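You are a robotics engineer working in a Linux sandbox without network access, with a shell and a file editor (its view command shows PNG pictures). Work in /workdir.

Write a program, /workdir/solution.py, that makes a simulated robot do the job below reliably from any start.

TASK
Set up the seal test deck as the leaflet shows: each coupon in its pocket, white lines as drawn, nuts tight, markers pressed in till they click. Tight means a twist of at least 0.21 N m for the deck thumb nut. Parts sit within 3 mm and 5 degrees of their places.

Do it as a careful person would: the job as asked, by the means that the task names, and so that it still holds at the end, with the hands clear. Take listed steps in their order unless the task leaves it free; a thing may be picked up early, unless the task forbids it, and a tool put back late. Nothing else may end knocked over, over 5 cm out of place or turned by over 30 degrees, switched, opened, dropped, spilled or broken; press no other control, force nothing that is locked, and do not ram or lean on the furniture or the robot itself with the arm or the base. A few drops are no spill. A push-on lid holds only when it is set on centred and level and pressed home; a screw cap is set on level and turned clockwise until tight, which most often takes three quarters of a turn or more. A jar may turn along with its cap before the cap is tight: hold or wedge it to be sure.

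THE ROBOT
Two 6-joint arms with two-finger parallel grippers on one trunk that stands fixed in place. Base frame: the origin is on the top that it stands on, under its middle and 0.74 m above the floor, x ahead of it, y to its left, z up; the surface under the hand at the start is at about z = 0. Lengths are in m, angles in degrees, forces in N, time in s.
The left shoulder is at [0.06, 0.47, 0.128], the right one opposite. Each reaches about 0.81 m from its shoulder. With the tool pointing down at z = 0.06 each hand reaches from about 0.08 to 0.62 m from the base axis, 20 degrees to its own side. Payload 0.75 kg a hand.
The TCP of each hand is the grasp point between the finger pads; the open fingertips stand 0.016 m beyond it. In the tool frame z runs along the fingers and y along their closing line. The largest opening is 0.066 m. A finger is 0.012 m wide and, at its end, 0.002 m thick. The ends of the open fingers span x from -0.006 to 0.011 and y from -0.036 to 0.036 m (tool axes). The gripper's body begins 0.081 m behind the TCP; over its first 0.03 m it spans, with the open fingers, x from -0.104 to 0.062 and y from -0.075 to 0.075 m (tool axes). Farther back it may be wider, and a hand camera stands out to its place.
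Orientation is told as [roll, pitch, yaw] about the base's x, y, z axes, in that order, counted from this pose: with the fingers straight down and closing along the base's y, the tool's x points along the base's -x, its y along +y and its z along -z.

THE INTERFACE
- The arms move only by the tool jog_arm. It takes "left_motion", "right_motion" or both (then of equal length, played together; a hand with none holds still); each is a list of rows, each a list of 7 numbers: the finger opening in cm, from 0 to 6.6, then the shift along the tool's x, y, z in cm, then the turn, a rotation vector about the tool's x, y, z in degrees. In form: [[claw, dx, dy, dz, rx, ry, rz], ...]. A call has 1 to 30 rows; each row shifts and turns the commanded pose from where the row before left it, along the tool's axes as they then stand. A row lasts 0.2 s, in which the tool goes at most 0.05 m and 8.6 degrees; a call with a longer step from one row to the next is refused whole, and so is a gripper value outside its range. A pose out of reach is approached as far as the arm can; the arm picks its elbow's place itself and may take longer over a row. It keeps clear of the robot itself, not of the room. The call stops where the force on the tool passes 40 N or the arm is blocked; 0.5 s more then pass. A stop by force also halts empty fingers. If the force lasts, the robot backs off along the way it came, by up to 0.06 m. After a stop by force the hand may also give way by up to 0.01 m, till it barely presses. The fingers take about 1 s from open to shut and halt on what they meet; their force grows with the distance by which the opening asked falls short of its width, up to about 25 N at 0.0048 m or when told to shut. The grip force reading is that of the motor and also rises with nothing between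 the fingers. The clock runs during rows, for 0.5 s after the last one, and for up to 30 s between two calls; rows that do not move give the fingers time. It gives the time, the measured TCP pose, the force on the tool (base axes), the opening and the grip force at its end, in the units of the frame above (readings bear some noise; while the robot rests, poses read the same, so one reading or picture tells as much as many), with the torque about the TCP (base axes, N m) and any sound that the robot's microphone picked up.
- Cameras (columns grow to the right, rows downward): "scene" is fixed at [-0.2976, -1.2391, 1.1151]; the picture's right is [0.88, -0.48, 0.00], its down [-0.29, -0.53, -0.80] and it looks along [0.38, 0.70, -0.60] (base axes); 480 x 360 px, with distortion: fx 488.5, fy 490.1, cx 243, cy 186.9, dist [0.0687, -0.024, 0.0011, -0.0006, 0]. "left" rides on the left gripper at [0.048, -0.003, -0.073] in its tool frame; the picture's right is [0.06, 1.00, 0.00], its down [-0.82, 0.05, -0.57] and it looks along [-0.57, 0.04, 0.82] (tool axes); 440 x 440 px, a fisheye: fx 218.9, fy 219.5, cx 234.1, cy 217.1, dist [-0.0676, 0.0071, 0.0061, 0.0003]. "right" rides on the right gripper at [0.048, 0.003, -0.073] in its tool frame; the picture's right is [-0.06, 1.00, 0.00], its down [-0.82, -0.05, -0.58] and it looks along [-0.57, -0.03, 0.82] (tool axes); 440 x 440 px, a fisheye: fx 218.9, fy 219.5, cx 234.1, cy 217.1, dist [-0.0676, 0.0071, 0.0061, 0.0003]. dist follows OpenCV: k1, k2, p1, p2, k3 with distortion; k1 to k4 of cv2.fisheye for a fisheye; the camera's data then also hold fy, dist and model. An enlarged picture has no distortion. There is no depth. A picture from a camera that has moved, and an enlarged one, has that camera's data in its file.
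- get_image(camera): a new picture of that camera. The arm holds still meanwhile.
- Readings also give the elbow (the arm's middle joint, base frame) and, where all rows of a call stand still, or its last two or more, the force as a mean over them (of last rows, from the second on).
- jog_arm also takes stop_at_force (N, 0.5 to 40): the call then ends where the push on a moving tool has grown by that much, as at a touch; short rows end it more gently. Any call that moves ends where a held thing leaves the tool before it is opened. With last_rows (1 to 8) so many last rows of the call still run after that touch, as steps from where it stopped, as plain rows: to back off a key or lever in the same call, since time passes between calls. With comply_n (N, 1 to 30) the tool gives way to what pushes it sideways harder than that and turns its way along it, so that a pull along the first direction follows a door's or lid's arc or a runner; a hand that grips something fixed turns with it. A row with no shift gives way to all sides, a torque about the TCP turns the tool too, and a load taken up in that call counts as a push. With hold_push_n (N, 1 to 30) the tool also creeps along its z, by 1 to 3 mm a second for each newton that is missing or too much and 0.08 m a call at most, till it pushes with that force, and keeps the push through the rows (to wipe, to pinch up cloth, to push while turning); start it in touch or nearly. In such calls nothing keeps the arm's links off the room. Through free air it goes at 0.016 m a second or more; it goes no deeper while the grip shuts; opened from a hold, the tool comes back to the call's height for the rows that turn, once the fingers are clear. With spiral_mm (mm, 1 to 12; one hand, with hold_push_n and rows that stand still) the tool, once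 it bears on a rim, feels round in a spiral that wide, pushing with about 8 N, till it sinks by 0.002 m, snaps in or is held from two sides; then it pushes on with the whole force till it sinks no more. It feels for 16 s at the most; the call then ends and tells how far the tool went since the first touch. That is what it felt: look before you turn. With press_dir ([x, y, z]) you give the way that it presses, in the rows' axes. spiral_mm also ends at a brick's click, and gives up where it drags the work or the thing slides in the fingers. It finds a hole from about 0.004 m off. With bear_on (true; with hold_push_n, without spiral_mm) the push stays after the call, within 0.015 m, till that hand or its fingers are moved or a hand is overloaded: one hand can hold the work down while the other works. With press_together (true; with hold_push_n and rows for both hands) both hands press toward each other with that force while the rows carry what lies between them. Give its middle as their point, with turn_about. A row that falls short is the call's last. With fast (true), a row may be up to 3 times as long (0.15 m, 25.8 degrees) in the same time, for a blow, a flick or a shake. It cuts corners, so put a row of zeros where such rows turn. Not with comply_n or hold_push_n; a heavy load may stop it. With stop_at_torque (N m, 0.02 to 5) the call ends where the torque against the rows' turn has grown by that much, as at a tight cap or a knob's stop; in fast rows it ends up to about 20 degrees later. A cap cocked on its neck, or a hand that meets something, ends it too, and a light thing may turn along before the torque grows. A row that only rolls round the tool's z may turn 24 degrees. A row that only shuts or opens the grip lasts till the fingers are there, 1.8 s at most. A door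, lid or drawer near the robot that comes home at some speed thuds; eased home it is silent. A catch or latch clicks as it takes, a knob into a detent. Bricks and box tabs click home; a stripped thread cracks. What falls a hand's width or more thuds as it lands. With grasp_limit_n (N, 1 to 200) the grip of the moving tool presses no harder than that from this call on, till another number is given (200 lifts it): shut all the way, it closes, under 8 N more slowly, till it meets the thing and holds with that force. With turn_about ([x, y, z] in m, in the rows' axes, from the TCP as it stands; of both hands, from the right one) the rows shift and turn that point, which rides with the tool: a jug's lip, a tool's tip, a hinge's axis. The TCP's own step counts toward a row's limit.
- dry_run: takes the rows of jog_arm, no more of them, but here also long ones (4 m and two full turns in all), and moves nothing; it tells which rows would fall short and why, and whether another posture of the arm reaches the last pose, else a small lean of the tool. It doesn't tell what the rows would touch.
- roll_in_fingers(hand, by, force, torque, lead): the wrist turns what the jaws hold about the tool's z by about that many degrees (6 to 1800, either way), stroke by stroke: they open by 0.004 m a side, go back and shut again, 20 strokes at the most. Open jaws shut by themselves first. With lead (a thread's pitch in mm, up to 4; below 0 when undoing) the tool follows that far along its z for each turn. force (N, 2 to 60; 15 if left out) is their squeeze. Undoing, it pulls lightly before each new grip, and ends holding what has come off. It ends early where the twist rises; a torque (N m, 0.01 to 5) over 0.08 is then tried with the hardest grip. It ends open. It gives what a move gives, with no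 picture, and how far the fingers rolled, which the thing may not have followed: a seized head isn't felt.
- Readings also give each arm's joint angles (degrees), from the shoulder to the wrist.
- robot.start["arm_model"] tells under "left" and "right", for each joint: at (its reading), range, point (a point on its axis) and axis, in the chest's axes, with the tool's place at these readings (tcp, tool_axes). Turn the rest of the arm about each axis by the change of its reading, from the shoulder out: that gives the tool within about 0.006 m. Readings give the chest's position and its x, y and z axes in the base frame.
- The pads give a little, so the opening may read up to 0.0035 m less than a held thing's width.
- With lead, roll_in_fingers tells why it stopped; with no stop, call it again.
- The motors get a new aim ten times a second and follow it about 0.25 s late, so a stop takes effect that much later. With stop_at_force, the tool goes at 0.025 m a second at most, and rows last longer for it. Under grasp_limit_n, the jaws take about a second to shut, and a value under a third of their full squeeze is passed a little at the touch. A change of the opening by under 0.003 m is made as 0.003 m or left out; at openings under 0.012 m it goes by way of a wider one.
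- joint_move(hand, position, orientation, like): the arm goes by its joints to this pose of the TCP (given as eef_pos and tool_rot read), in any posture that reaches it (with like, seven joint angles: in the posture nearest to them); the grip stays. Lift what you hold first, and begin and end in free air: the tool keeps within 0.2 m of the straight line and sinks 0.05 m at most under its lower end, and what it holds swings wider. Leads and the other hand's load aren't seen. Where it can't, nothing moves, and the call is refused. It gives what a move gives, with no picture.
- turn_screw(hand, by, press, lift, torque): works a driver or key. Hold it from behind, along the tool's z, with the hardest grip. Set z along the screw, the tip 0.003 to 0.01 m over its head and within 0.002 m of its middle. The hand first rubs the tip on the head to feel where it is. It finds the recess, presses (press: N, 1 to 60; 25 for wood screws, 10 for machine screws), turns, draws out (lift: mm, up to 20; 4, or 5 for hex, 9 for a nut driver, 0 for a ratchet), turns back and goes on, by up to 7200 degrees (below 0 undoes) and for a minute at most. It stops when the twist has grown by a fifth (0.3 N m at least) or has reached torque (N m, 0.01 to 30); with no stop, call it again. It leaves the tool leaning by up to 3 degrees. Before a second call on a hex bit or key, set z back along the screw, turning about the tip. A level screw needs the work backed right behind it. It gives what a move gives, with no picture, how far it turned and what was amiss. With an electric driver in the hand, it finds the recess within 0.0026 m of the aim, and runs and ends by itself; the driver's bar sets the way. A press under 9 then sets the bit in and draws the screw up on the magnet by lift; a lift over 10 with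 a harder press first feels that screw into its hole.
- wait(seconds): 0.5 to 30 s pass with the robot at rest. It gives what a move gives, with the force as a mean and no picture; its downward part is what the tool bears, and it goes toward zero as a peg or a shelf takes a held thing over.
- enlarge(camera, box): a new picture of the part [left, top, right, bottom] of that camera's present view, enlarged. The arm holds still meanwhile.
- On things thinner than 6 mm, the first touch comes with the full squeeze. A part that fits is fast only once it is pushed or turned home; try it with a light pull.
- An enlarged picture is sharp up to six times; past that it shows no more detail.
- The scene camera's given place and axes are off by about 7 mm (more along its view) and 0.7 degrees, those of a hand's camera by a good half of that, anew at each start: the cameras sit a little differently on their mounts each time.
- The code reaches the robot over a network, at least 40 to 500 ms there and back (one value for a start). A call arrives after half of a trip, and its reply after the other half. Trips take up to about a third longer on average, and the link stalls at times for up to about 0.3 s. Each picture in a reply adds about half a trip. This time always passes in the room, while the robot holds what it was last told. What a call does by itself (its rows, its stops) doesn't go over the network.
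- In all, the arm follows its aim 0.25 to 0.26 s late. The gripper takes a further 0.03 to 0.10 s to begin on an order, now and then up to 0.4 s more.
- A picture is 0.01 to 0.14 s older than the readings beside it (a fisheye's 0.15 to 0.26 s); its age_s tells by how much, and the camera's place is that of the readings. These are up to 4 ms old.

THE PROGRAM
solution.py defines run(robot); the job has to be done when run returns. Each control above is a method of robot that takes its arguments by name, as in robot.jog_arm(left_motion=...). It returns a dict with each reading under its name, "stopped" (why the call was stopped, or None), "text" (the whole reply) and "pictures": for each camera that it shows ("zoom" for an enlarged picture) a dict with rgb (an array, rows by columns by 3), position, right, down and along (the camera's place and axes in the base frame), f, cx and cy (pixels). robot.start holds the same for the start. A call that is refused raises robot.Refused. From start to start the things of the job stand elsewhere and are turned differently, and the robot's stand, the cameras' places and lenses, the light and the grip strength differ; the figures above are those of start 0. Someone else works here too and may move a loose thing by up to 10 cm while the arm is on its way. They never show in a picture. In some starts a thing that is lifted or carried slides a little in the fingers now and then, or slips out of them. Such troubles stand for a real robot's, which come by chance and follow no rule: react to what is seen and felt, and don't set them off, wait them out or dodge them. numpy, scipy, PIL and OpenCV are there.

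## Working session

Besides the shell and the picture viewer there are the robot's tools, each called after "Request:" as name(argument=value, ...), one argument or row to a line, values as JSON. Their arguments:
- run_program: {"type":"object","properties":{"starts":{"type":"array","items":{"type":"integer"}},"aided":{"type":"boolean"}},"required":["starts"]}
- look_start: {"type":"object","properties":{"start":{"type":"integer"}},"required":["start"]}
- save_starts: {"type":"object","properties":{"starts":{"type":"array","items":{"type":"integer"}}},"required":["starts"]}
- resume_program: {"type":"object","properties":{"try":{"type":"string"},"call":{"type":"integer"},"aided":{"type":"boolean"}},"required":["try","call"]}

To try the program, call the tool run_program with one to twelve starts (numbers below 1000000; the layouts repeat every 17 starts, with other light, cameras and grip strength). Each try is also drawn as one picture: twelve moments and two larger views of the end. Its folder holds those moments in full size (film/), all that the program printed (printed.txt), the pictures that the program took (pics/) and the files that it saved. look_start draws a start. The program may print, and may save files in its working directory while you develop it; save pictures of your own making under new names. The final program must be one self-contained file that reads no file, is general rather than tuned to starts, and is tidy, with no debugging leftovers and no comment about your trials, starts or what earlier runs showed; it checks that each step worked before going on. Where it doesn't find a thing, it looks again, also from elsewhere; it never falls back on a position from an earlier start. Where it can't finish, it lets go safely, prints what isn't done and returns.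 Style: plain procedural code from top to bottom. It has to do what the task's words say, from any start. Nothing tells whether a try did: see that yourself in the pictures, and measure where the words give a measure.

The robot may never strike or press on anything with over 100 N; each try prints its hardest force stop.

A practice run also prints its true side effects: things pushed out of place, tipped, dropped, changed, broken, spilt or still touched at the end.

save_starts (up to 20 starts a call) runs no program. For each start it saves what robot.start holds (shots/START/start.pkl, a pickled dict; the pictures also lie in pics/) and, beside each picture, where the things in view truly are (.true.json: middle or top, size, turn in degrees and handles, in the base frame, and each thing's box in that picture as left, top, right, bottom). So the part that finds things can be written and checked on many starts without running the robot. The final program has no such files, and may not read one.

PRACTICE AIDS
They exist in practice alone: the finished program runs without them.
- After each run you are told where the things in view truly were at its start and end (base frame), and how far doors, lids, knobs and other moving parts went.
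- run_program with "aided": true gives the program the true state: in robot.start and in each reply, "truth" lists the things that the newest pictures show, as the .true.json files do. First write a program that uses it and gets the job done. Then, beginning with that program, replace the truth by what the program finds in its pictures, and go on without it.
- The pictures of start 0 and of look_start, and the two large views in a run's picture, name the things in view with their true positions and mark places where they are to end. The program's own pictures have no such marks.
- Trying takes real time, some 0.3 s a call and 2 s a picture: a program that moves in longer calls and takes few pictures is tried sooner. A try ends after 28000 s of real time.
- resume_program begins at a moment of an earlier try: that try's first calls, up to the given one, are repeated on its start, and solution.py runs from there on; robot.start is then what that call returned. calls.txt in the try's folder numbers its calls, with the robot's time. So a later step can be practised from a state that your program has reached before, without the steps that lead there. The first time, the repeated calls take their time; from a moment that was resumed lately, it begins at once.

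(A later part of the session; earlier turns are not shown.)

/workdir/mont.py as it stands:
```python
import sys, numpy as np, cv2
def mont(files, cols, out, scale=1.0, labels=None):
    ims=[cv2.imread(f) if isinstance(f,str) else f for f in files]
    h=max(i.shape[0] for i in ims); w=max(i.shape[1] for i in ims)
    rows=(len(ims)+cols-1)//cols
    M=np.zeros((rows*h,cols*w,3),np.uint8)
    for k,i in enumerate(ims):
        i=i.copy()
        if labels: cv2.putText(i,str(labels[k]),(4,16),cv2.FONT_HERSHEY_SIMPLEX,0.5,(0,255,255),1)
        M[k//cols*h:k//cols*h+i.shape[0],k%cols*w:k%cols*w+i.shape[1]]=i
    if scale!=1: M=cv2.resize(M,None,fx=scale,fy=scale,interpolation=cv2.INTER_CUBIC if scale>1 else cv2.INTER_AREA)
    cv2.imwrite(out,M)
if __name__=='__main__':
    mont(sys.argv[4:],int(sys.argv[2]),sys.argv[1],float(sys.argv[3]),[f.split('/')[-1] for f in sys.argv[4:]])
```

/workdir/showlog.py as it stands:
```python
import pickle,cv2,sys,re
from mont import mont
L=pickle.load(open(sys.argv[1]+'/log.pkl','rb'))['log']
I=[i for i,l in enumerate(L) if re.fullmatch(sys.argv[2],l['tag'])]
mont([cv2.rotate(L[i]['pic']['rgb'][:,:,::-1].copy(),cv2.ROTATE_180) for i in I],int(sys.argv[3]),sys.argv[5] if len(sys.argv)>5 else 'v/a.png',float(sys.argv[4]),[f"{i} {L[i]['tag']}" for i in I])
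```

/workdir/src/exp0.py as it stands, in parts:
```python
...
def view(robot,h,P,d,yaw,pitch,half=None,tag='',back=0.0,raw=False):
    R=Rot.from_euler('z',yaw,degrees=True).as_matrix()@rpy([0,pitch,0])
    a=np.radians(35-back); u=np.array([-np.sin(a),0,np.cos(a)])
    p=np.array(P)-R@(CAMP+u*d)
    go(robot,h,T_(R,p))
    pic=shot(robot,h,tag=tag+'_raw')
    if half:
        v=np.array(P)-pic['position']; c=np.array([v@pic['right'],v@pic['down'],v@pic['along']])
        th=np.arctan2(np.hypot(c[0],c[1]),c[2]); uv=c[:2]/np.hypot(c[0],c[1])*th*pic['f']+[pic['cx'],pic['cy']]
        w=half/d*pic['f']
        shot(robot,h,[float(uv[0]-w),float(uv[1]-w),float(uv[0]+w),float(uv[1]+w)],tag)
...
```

View /workdir/v/a.png

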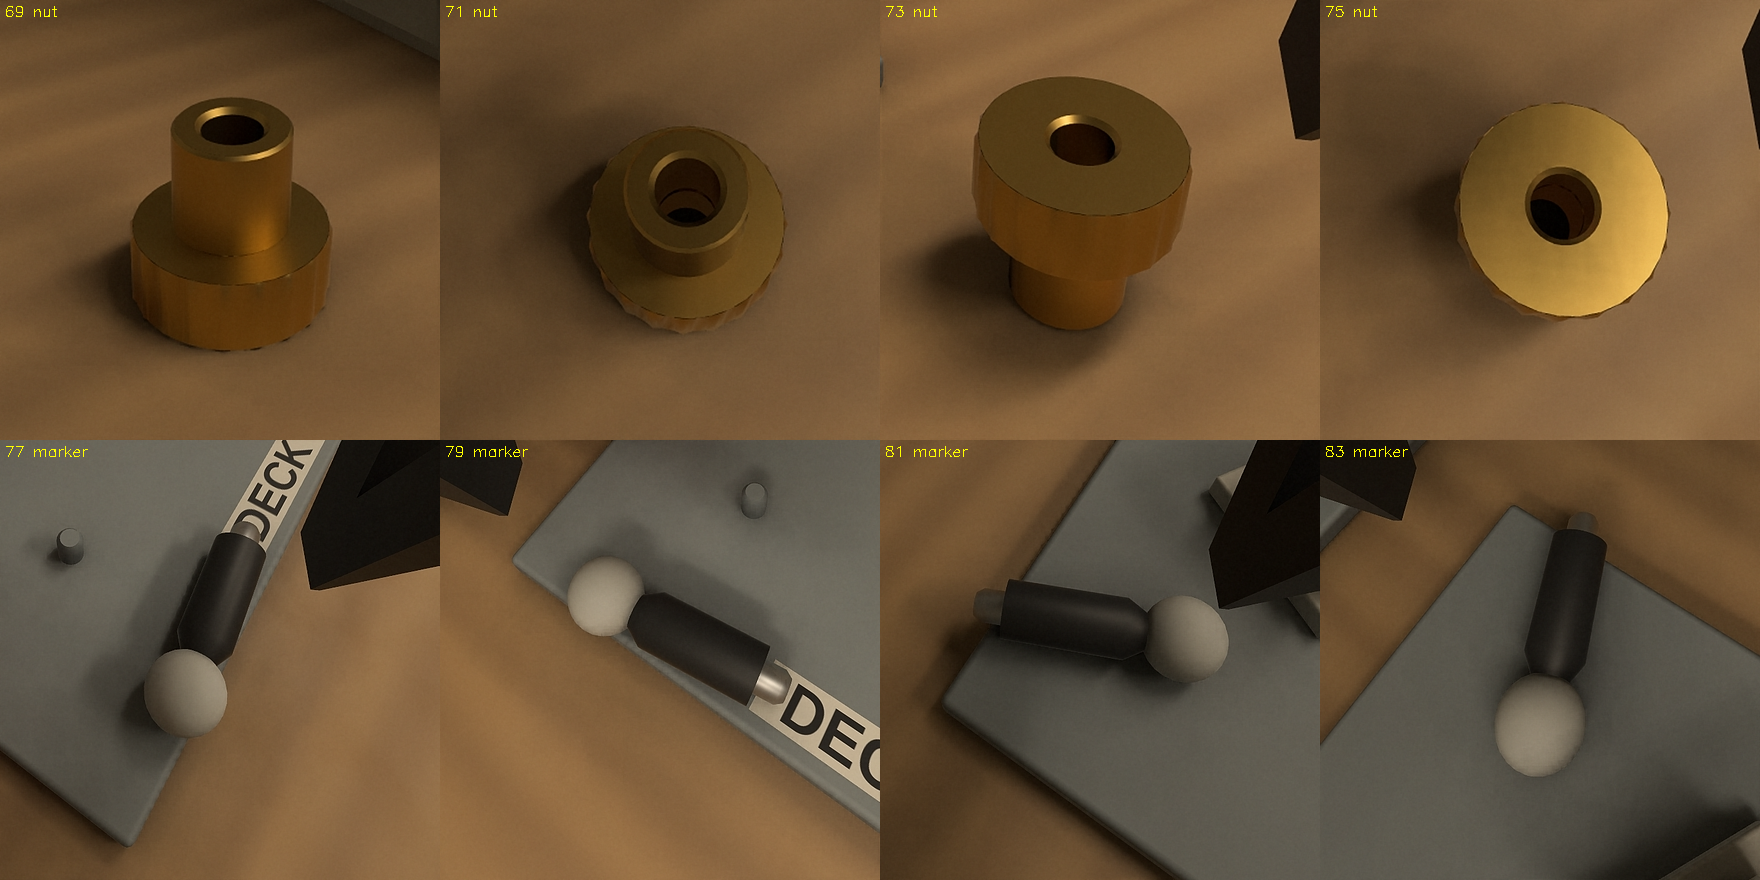

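View /workdir/v/b.png

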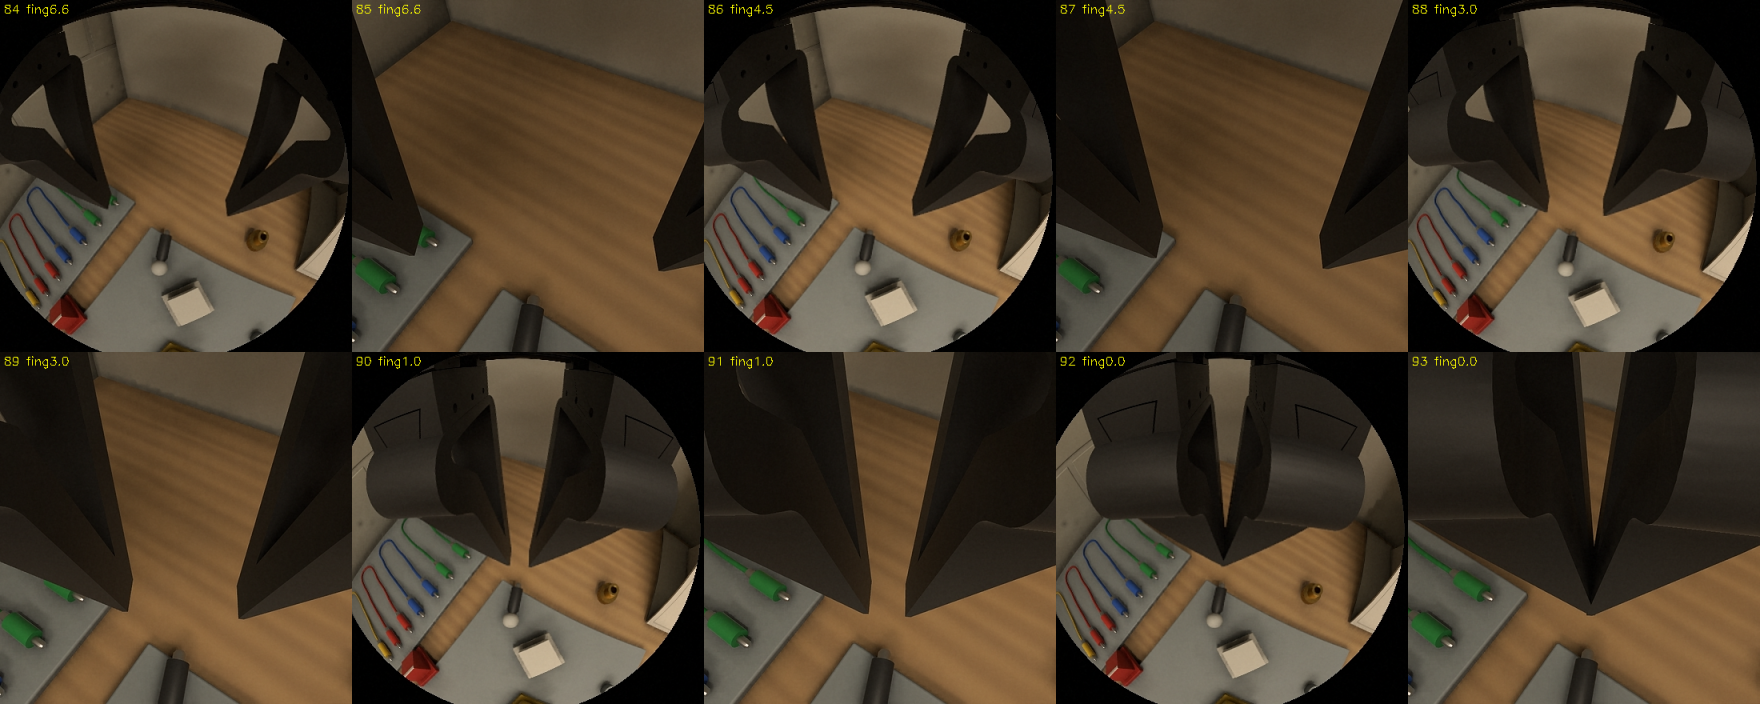

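```bash
cd /workdir
cat > src/a_geom.py <<'EOF'
import cv2
import numpy as np
from scipy.spatial import ConvexHull
from scipy.spatial.transform import Rotation

HANDS = ("left", "right")
EX, EY, EZ = np.eye(3)
TOOL_DOWN = np.diag([-1.0, 1.0, -1.0])
MM = 0.001


# ---------------------------------------------------------------- poses

def unit(v):
    v = np.asarray(v, float)
    return v / np.maximum(np.linalg.norm(v, axis=-1, keepdims=True), 1e-12)


def expm(w):
    return cv2.Rodrigues(np.asarray(w, float).reshape(3, 1))[0]


def logm(R):
    return Rotation.from_matrix(R).as_rotvec()


def rot(axis, degrees):
    return expm(unit(axis) * np.radians(degrees))


def pose(R=np.eye(3), p=(0, 0, 0)):
    T = np.eye(4)
    T[:3, :3], T[:3, 3] = R, p
    return T


def inv(T):
    return pose(T[:3, :3].T, -T[:3, :3].T @ T[:3, 3])


def apply(T, points):
    return np.asarray(points) @ T[:3, :3].T + T[:3, 3]


def shifted(T, d):
    return pose(T[:3, :3], T[:3, 3] + d)


def nudged(T, d):
    """T shifted by d[:3] and turned about its own origin by the rotation vector d[3:]."""
    return pose(expm(d[3:]) @ T[:3, :3], T[:3, 3] + d[:3])


def gap(A, B):
    """The nudge that takes A to B."""
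    return np.r_[B[:3, 3] - A[:3, 3], logm(B[:3, :3] @ A[:3, :3].T)]


def angle(a, b):
    return np.degrees(np.arccos(np.clip(unit(a) @ unit(b), -1, 1)))


def swing(a, b):
    """The smallest rotation that takes direction a to direction b."""
    axis = np.cross(a, b)
    if np.linalg.norm(axis) < 1e-9:
        axis = np.cross(a, [0.3, 0.5, 0.8])
    return rot(axis, angle(a, b))


def heading(v):
    return np.degrees(np.arctan2(v[1], v[0]))


def wrap(degrees, period=360):
    return (degrees + period / 2) % period - period / 2


def tool_axes(yaw, lean=0.0):
    """Fingers down with the camera looking toward yaw; a positive lean points them that way too."""
    return rot(EZ, yaw) @ rot(EY, -lean) @ TOOL_DOWN
EOF
cat > src/vis0.py <<'EOF'
from a_geom import *
# ---------------------------------------------------------------- shapes

def prism(outline, z0, z1):
    return np.array([(x, y, z) for x, y in outline for z in (z0, z1)], float)

def box(hx, hy, z0, z1, x=0, y=0):
    return prism([(x + a * hx, y + b * hy) for a in (-1, 1) for b in (-1, 1)], z0, z1)

def extrude(profile, half):
    return np.array([(x, y, z) for x, z in profile for y in (-half, half)], float)

def lathe(profile, x=0, y=0, n=28):
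    a = np.arange(n) * 2 * np.pi / n
    return np.vstack([np.c_[x + r * np.cos(a), y + r * np.sin(a), np.full(n, z)] for r, z in profile])

def arc(r, z, a0, a1, n=9):
    return [(r * np.cos(a), z + r * np.sin(a)) for a in np.radians(np.linspace(a0, a1, n))]

def rounded(hx, hy, r, n=5):
    return [(np.sign(np.cos(q + 0.8)) * (hx - r) + r * np.cos(a), np.sign(np.sin(q + 0.8)) * (hy - r) + r * np.sin(a))
            for q in np.arange(4) * np.pi / 2 for a in q + np.linspace(0, np.pi / 2, n)]

def strokes(a, b, n1, n2, sharp, spacing):
    n = max(1, int(round(np.linalg.norm(b - a) / spacing)))
    s = (np.arange(n)[:, None] + 0.5) / n
    return np.c_[(a + s * (b - a)) * MM, np.tile(np.r_[unit(b - a), n1, n2, sharp, np.linalg.norm(b - a) / n / spacing], (n, 1))]

def shape(solids, drawings=(), spacing=2.0):
    """A part made of convex solids (corner lists) and closed lines drawn on it (corners, normal), in mm."""
    rows, planes, hulls = [], [], []
    for corners in solids:
        hull = ConvexHull(corners)
        planes.append(np.unique(np.round(hull.equations, 6), axis=0) * [1, 1, 1, MM])
        hulls.append(corners[hull.vertices] * MM)
        for i, j in zip(*np.nonzero(hull.neighbors > np.arange(len(hull.neighbors))[:, None])):
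            n1, n2 = hull.equations[i, :3], hull.equations[hull.neighbors[i, j], :3]
            if n1 @ n2 < 0.99999:
                a, b = corners[np.delete(hull.simplices[i], j)]
                rows.append(strokes(a, b, n1, n2, n1 @ n2 < 0.88, spacing))
    for corners, normal in drawings:
        corners = np.array(corners, float)
        rows += [strokes(a, b, unit(normal), unit(normal), True, spacing) for a, b in zip(corners, np.roll(corners, 1, 0))]
    return dict(edges=np.vstack(rows), planes=planes, hulls=hulls)

def rect(hx, hy, z, x=0, y=0):
    return [(x - hx, y - hy, z), (x + hx, y - hy, z), (x + hx, y + hy, z), (x - hx, y + hy, z)]

# ---------------------------------------------------------------- pictures

def picture(p):
    pic = dict(rgb=p["rgb"], f=np.array([p["f"], p.get("fy", p["f"])]), c=np.array([p["cx"], p["cy"]]),
               k=p["dist"] if p.get("model") == "fisheye" else None,
               T=pose(Rotation.from_matrix(np.c_[p["right"], p["down"], p["along"]]).as_matrix(), p["position"]))
    img = cv2.GaussianBlur(np.log(pic["rgb"].astype(np.float32) + 20), (0, 0), 0.8)
    pic["gx"], pic["gy"] = (cv2.Sobel(img, cv2.CV_32F, a, 1 - a, scale=1 / 8) for a in (1, 0))
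    pic["free"] = np.ones(img.shape[:2], np.uint8)
    if pic["k"] is not None:
        lit = cv2.morphologyEx((pic["rgb"].max(2) > 12).astype(np.uint8), cv2.MORPH_OPEN, np.ones((3, 3)))
        pic["free"][:] = 0
        cv2.circle(pic["free"], tuple(int(x) for x in pic["c"]), 218, 1, -1)
    pic["noise"] = float(np.percentile(np.linalg.norm(pic["gx"], axis=2)[pic["free"] > 0], 35))
    return pic

def lens(pic, X):
    """Pixels of points given in the camera's frame."""
    if pic["k"] is None:
        return X[..., :2] / np.maximum(X[..., 2:], 1e-4) * pic["f"] + pic["c"]
    r = np.maximum(np.linalg.norm(X[..., :2], axis=-1, keepdims=True), 1e-9)
    t = np.minimum(np.arctan2(r, X[..., 2:]), 1.5)
    return X[..., :2] / r * t * np.polyval(np.r_[pic["k"][::-1], 1], t * t) * pic["f"] + pic["c"]

def project(pic, points):
    return lens(pic, apply(inv(pic["T"]), points))

def rays(pic, uv):
    """Directions in the base frame of the given pixels."""
    m = (np.asarray(uv, float) - pic["c"]) / pic["f"]
    if pic["k"] is not None:
        r = np.maximum(np.linalg.norm(m, axis=-1, keepdims=True), 1e-9)
        t = np.linspace(0, 1.5, 400)
        m = m / r * np.tan(np.interp(r, t * np.polyval(np.r_[pic["k"][::-1], 1], t * t), t))
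    return unit(np.concatenate([m, np.ones_like(m[..., :1])], -1)) @ pic["T"][:3, :3].T

def on_plane(pic, uv, z):
    d = rays(pic, uv)
    return pic["T"][:3, 3] + d * (z - pic["T"][2, 3]) / np.minimum(d[..., 2:], -1e-3)

def sample(img, uv):
    flat = uv.reshape(len(uv), -1, 2).astype(np.float32)
    return cv2.remap(img, flat[..., 0], flat[..., 1], cv2.INTER_LINEAR).reshape(uv.shape[:-1] + img.shape[2:])

def hidden(points, eye, planes, slack=0.0003):
    """Which points lie behind or inside any of the convex solids, seen from eye."""
    out = np.zeros(len(points), bool)
    for eq in planes:
        a, b = points @ eq[:, :3].T + eq[:, 3] + slack, eq[:, :3] @ eye + eq[:, 3] + slack
        t = a / np.where(np.abs(a - b) < 1e-12, 1e-12, a - b)
        out |= np.where(a > b, t, 0).max(1).clip(0) < np.where(a <= b, t, 1).min(1).clip(None, 1)
    return out

def visible_edges(model, T, pic, cover=()):
    """The model's edge samples that show in the picture; cover lists (model, pose) of what may hide them."""
    E = model["edges"]
    eye = apply(inv(T), pic["T"][:3, 3])
    look = unit(eye - E[:, :3])
    f1, f2 = (look * E[:, 6:9]).sum(1) > 0, (look * E[:, 9:12]).sum(1) > 0
    E = E[np.where(E[:, 12] > 0, f1 | f2, f1 != f2)]
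    uv = project(pic, apply(T, E[:, :3]))
    E = E[(sample(pic["free"], uv) > 0) & (np.abs(uv - 219.5).max(1) < 216)] if len(E) else E
    if len(E):
        E = E[~hidden(E[:, :3], eye, model["planes"])]
    if "mouths" in model and len(E):
        E = E[model["mouths"](E[:, :3], eye)]
    for other, To in cover:
        if len(E):
            E = E[~hidden(apply(inv(To) @ T, E[:, :3]), apply(inv(To), pic["T"][:3, 3]), other["planes"], -0.001)]
    return E

def edge_peaks(pic, uv, normal, reach):
    """Offsets and strengths of the picture's edges along each normal."""
    s = np.arange(-reach, reach + 1.0)
    tangent = normal[:, ::-1] * [-1, 1]
    line = uv[:, None] + s[None, :, None] * normal[:, None]
    gx, gy = (sum(sample(pic[g], line + k * tangent[:, None]) for k in (-1.5, 0, 1.5)) / 3 for g in ("gx", "gy"))
    nx, ny = normal[:, None, None, 0], normal[:, None, None, 1]
    across, along = np.linalg.norm(gx * nx + gy * ny, axis=2), np.linalg.norm(gy * nx - gx * ny, axis=2)
    a, b, c = across[:, :-2], across[:, 1:-1], across[:, 2:]
    peak = (b > a) & (b >= c) & (sample(pic["free"], line)[:, 1:-1] > 0)
    offset = s[1:-1] + np.where(peak, 0.5 * (a - c) / np.minimum(a - 2 * b + c, -1e-9), 0)
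    strength = np.where(peak, b - 1.5 * along[:, 1:-1] - 1.5 * pic["noise"], 0).clip(0)
    best = np.argsort(-strength, 1)[:, :5]
    strength = np.take_along_axis(strength, best, 1)
    return np.take_along_axis(offset, best, 1), strength / (strength + 0.02)

def fit(model, T, pics, widths=(6, 3, 1.5, 0.8), prior=None, cover=()):
    """Pose of a model by its edges. prior is (pose, information matrix). Gives pose, score and information."""
    anchor, belief = prior if prior is not None else (T, np.diag([1e2] * 3 + [1.0] * 3))
    score, H = 0.0, belief
    for width in widths:
        views = []
        for pic in pics:
            E = visible_edges(model, T, pic, cover)
            if len(E) > 5:
                P = apply(T, E[:, :3])
                uv = project(pic, P)
                D = np.stack([project(pic, P + 1e-5 * e) - uv for e in np.eye(3)], 2) / 1e-5
                tangent = np.einsum("nij,nj->ni", D, E[:, 3:6] @ T[:3, :3].T)
                weight = E[:, 13] * np.linalg.norm(tangent, axis=1) / np.linalg.norm(D, axis=(1, 2)) * 1.41
                normal = unit(tangent)[:, ::-1] * [1, -1]
                g = np.einsum("ni,nij->nj", normal, D)
                views.append((pic, E[:, :3], uv, normal, weight, np.c_[g, np.cross(P - T[:3, 3], g)])
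                             + edge_peaks(pic, uv, normal, int(2.5 * width + 3)))
        if not views:
            return T, 0.0, belief
        for _ in range(4):
            H, b, found, total = belief.copy(), belief @ gap(T, anchor), 0.0, 0.0
            for pic, P, uv, normal, weight, J, offset, strength in views:
                miss = offset - ((project(pic, apply(T, P)) - uv) * normal).sum(1)[:, None]
                like = strength * np.exp(-0.5 * (miss / width) ** 2)
                share = like ** 2 / ((like ** 2).sum(1, keepdims=True) + 0.03) * weight[:, None] / (4 * width ** 2)
                H += J.T @ (J * share.sum(1)[:, None])
                b += J.T @ (share * miss).sum(1)
                found, total = found + like.max(1) @ weight, total + weight.sum()
            T, score = nudged(T, np.linalg.solve(H, b)), found / (total + 5)
    return T, score, H
EOF
cat > dev.py <<'EOF'
import sys,pickle,time,json
sys.path.insert(0,'/workdir/src')
import numpy as np, cv2
from mont import mont
np.set_printoptions(precision=4,suppress=True,linewidth=200)
def overlay(M,pic,items,scale=2,flip=True,cover=()):
    im=cv2.resize(pic['rgb'][:,:,::-1].copy(),None,fx=scale,fy=scale,interpolation=cv2.INTER_CUBIC)
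    g=255/max(np.percentile(im,99),60); im=np.clip(im*min(g,2.5),0,255).astype(np.uint8)
    for k,(m,T) in enumerate(items):
        E=M.visible_edges(m,T,pic,cover)
        if len(E)==0: continue
        for u in M.project(pic,M.apply(T,E[:,:3])):
            u=(u+0.5)*scale-0.5
            cv2.circle(im,(int(round(u[0]*16)),int(round(u[1]*16))),16,[(255,255,0),(0,255,0),(255,0,255),(0,255,255)][k%4],-1,cv2.LINE_AA,4)
    return cv2.rotate(im,cv2.ROTATE_180) if flip else im
EOF
cat > t1.py <<'EOF'
from dev import *
import vis0 as M
from vis0 import *
L=pickle.load(open('runs/005_start0/log.pkl','rb'))['log']
def deck(top=18,px=34,py=58,ph=24.8,ch=1.2,dep=6,sy=142,sr=4,hx=52,hy=142,hr=5,lx=-68,lw=7,ll=55):
    dr=[(rect(lw,ll,top+0.3,lx),EZ)]
    for x in (-px,px):
        for y in np.array([-1.5,-.5,.5,1.5])*py:
            dr+=[(rect(ph,ph,top,x,y),EZ),(rect(ph-ch,ph-ch,top-dep,x,y),EZ)]
    for s in (1,-1): dr+=[(lathe([(hr,top)],s*hx,s*hy,16),EZ)]
    m=shape([prism(rounded(78,165,8),0,top)]+[lathe([(sr,top),(sr,40),(sr-1,41)],0,s*sy,16) for s in (1,-1)],dr,3.0)
    m['planes']=m['planes'][1:]
    def mouths(P,eye):
        Q=(P+(eye-P)*((top*MM-P[:,2])/(eye[2]-P[:,2]))[:,None])/MM
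        inp=(np.abs(np.abs(Q[:,0])-px)<ph-ch*0.5)&(np.abs(Q[:,1]%py-py/2)<ph-ch*.5)&(np.abs(Q[:,1])<2*py)
        return (P[:,2]>(top-0.1)*MM)|(P[:,2]<0.001)|inp
    m['mouths']=mouths
    return m
if __name__=='__main__':
    m=deck(); ims=[]
    for i in (0,2,4,6,8,12):
        pic=picture(L[i]['pic']); T0=pose(rot(EZ,3),[0.38,-0.016,0])
        t=time.time()
        best=None
        for a in (-3,0,3):
          for b in (-3,0,3):
            C=pic['T']; D=C@pose(rot(EX,a)@rot(EY,b))@inv(C)
            r=fit(m,D@T0,[pic],(8,5,3,1.5,0.8),prior=(D@T0,np.diag([1e4]*3+[400]*3)))
            if best is None or r[1]>best[1]: best=r
        T,s,H=best
        print(i,s,time.time()-t,gap(T0,T)*[1000,1000,1000,57.3,57.3,57.3],pic['noise'])
        ims.append(overlay(M,pic,[(m,T)],1.5))
    mont(ims,3,'v/a.png')
EOF
python3 t1.py
```

```text
0 0.47821985411722406 0.5161495208740234 [ -1.3587 -12.9935   0.3187  -2.8155  -1.2234  -3.0132] 0.008493699133396149
2 0.3061258454545575 0.46636176109313965 [ 1.6796 -7.2173 -1.7176 -2.4595 -0.9583 -1.4539] 0.009893656708300114
4 0.37749478937692754 0.40922999382019043 [ 0.6118 -0.6903  0.0783 -1.6508 -0.9305 -1.2994] 0.007984594441950321
6 0.3942132911171921 0.46829795837402344 [ 2.797  -9.0729 -1.6202 -2.3508 -0.3383 -1.0418] 0.009576377458870411
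8 0.30439930628737816 0.5042259693145752 [-4.9956 -1.8811 -7.3119 -1.3457 -0.1269 -0.7684] 0.010184160433709621
12 0.29651765548621944 0.31566286087036133 [ 5.4376  3.9978  1.7513 -1.2641 -1.7556 -1.1328] 0.007800381164997816
```

View /workdir/v/a.png

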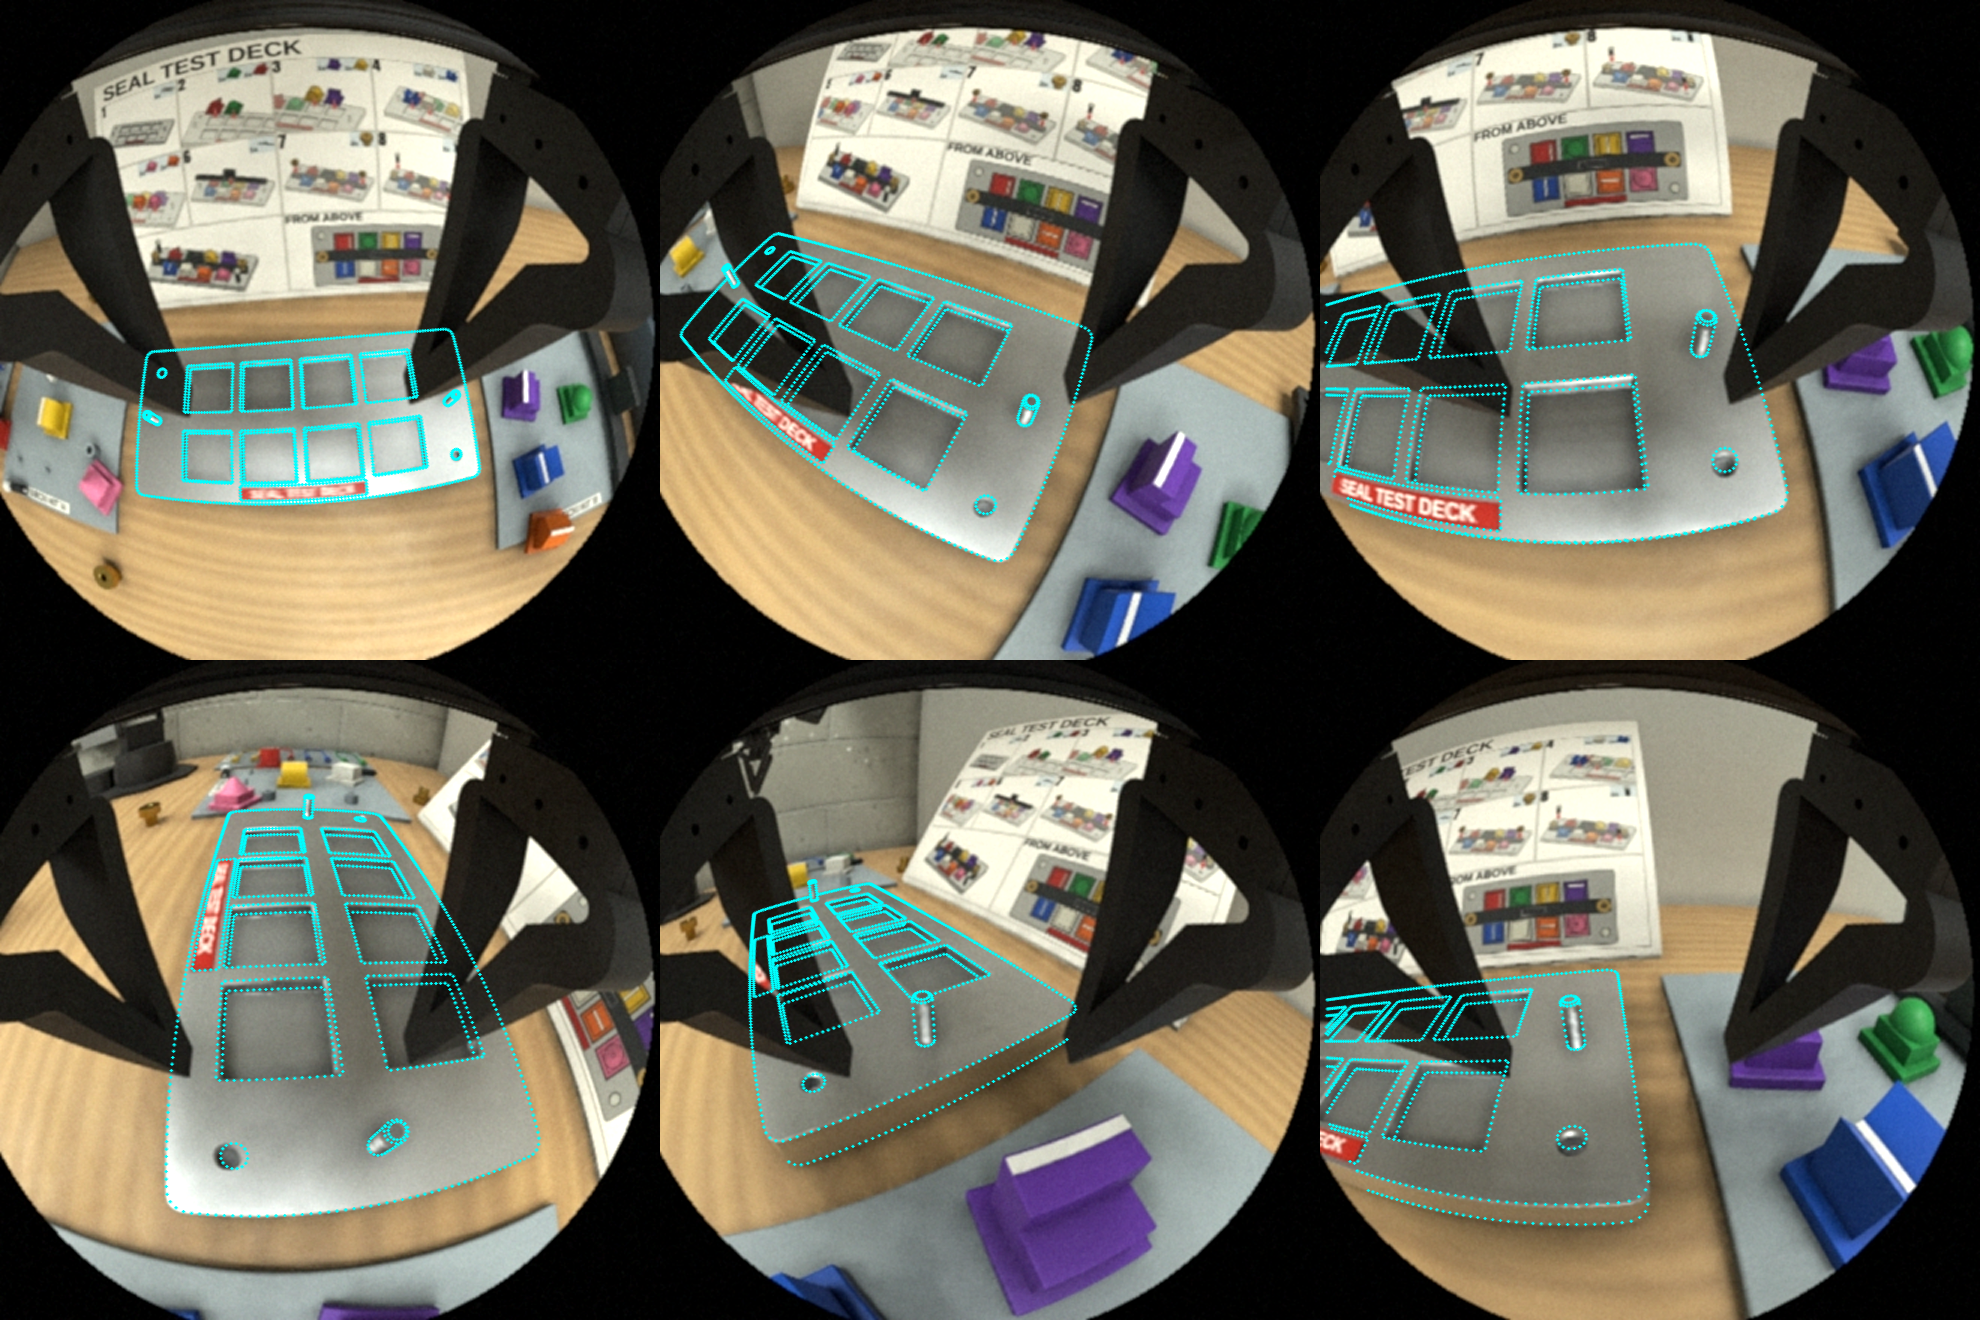

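```bash
cd /workdir; cat >> dev.py <<'EOF'
def tune(M,build,par,views,steps=(1.0,0.5,0.25),widths=(1.5,1.0),rounds=2):
    """views: list of [pics, T]; coordinate search over par"""
    def ev(p,keep=False):
        m=build(**p); tot=0
        for v in views:
            T,s,H=M.fit(m,v[1],v[0],widths); tot+=s
            if keep: v[1]=T
        return tot/len(views)
    best=ev(par,True); best=ev(par,True)
    for st in steps:
        for _ in range(rounds):
            ch=False
            for k in par:
                for sg in (1,-1):
                    moved=False
                    while True:
                        q=dict(par); q[k]=par[k]+sg*st
                        try: s=ev(q)
                        except Exception: break
                        if s>best+2e-4: par,best,moved,ch=q,s,True,True; ev(par,True); best=ev(par)
                        else: break
                    if moved: break
            if not ch: break
    print(round(best,3),{k:round(v,2) for k,v in par.items()})
    return par
def multi(M,m,T0,pics,widths=(12,8,5,3,1.5,0.8),span=3,w=(1e4,400)):
    best=None
    for a in (-span,0,span):
        for b in (-span,0,span):
            C=pics[0]['T']; D=C@M.pose(M.rot(M.EX,a)@M.rot(M.EY,b))@M.inv(C)
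            r=M.fit(m,D@T0,pics,widths,prior=(D@T0,np.diag([w[0]]*3+[w[1]]*3)))
            if best is None or r[1]>best[1]: best=r
    return best
EOF
cat > t2.py <<'EOF'
from t1 import *
def deck(top=18,px=34,py=58,ph=24.8,ch=1.2,dep=6,sy=142,sr=4,hx=52,hy=142,hr=5,lx=-68,lw=7,ll=55,cr=8,ex=78,ey=165,sh=41):
    dr=[(rect(lw,ll,top+0.3,lx),EZ)]
    for x in (-px,px):
        for y in np.array([-1.5,-.5,.5,1.5])*py:
            dr+=[(rect(ph,ph,top,x,y),EZ),(rect(ph-ch,ph-ch,top-dep,x,y),EZ)]
    for s in (1,-1): dr+=[(lathe([(hr,top)],s*hx,s*hy,16),EZ)]
    m=shape([prism(rounded(ex,ey,cr),0,top)]+[lathe([(sr,top),(sr,sh-1),(sr-1,sh)],0,s*sy,16) for s in (1,-1)],dr,3.0)
    m['planes']=m['planes'][1:]
    def mouths(P,eye):
        Q=(P+(eye-P)*((top*MM-P[:,2])/(eye[2]-P[:,2]))[:,None])/MM
        inp=(np.abs(np.abs(Q[:,0])-px)<ph-1)&(np.abs(Q[:,1]%py-py/2)<ph-1)&(np.abs(Q[:,1])<2*py)
        return (P[:,2]>(top-0.1)*MM)|(P[:,2]<0.001)|inp
    m['mouths']=mouths
    return m
m=deck(); views=[]
for i in (0,2,4,6,8,10,12):
    pics=[picture(L[i]['pic']),picture(L[i+1]['pic'])]; pics[1]['T']=pics[0]['T']
    T=multi(M,m,pose(rot(EZ,3),[0.38,-0.016,0]),pics[:1])[0]
    T=fit(m,T,pics,(5,3,1.5))[0]
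    views.append([pics,T])
par=tune(M,deck,dict(top=18,px=34,py=58,ph=24.8,ch=1.2,dep=6,sy=142,sr=4,hx=52,hy=142,hr=5,lx=-68,lw=7,ll=55,cr=8,sh=41),views,widths=(1.5,))
m=deck(**par)
mont([overlay(M,v[0][1],[(m,v[1])],1.5) for v in views[1:]],3,'v/a.png')
EOF
time python3 t2.py
```

```text
0.489 {'top': 17.5, 'px': 34, 'py': 58, 'ph': 23.55, 'ch': 0.45, 'dep': 5.75, 'sy': 142.5, 'sr': 1.5, 'hx': 53.75, 'hy': 142, 'hr': 5, 'lx': -69.0, 'lw': 6.25, 'll': 54.0, 'cr': 6.0, 'sh': 41}
real	0m27.149s
user	0m25.710s
sys	0m0.377s
```

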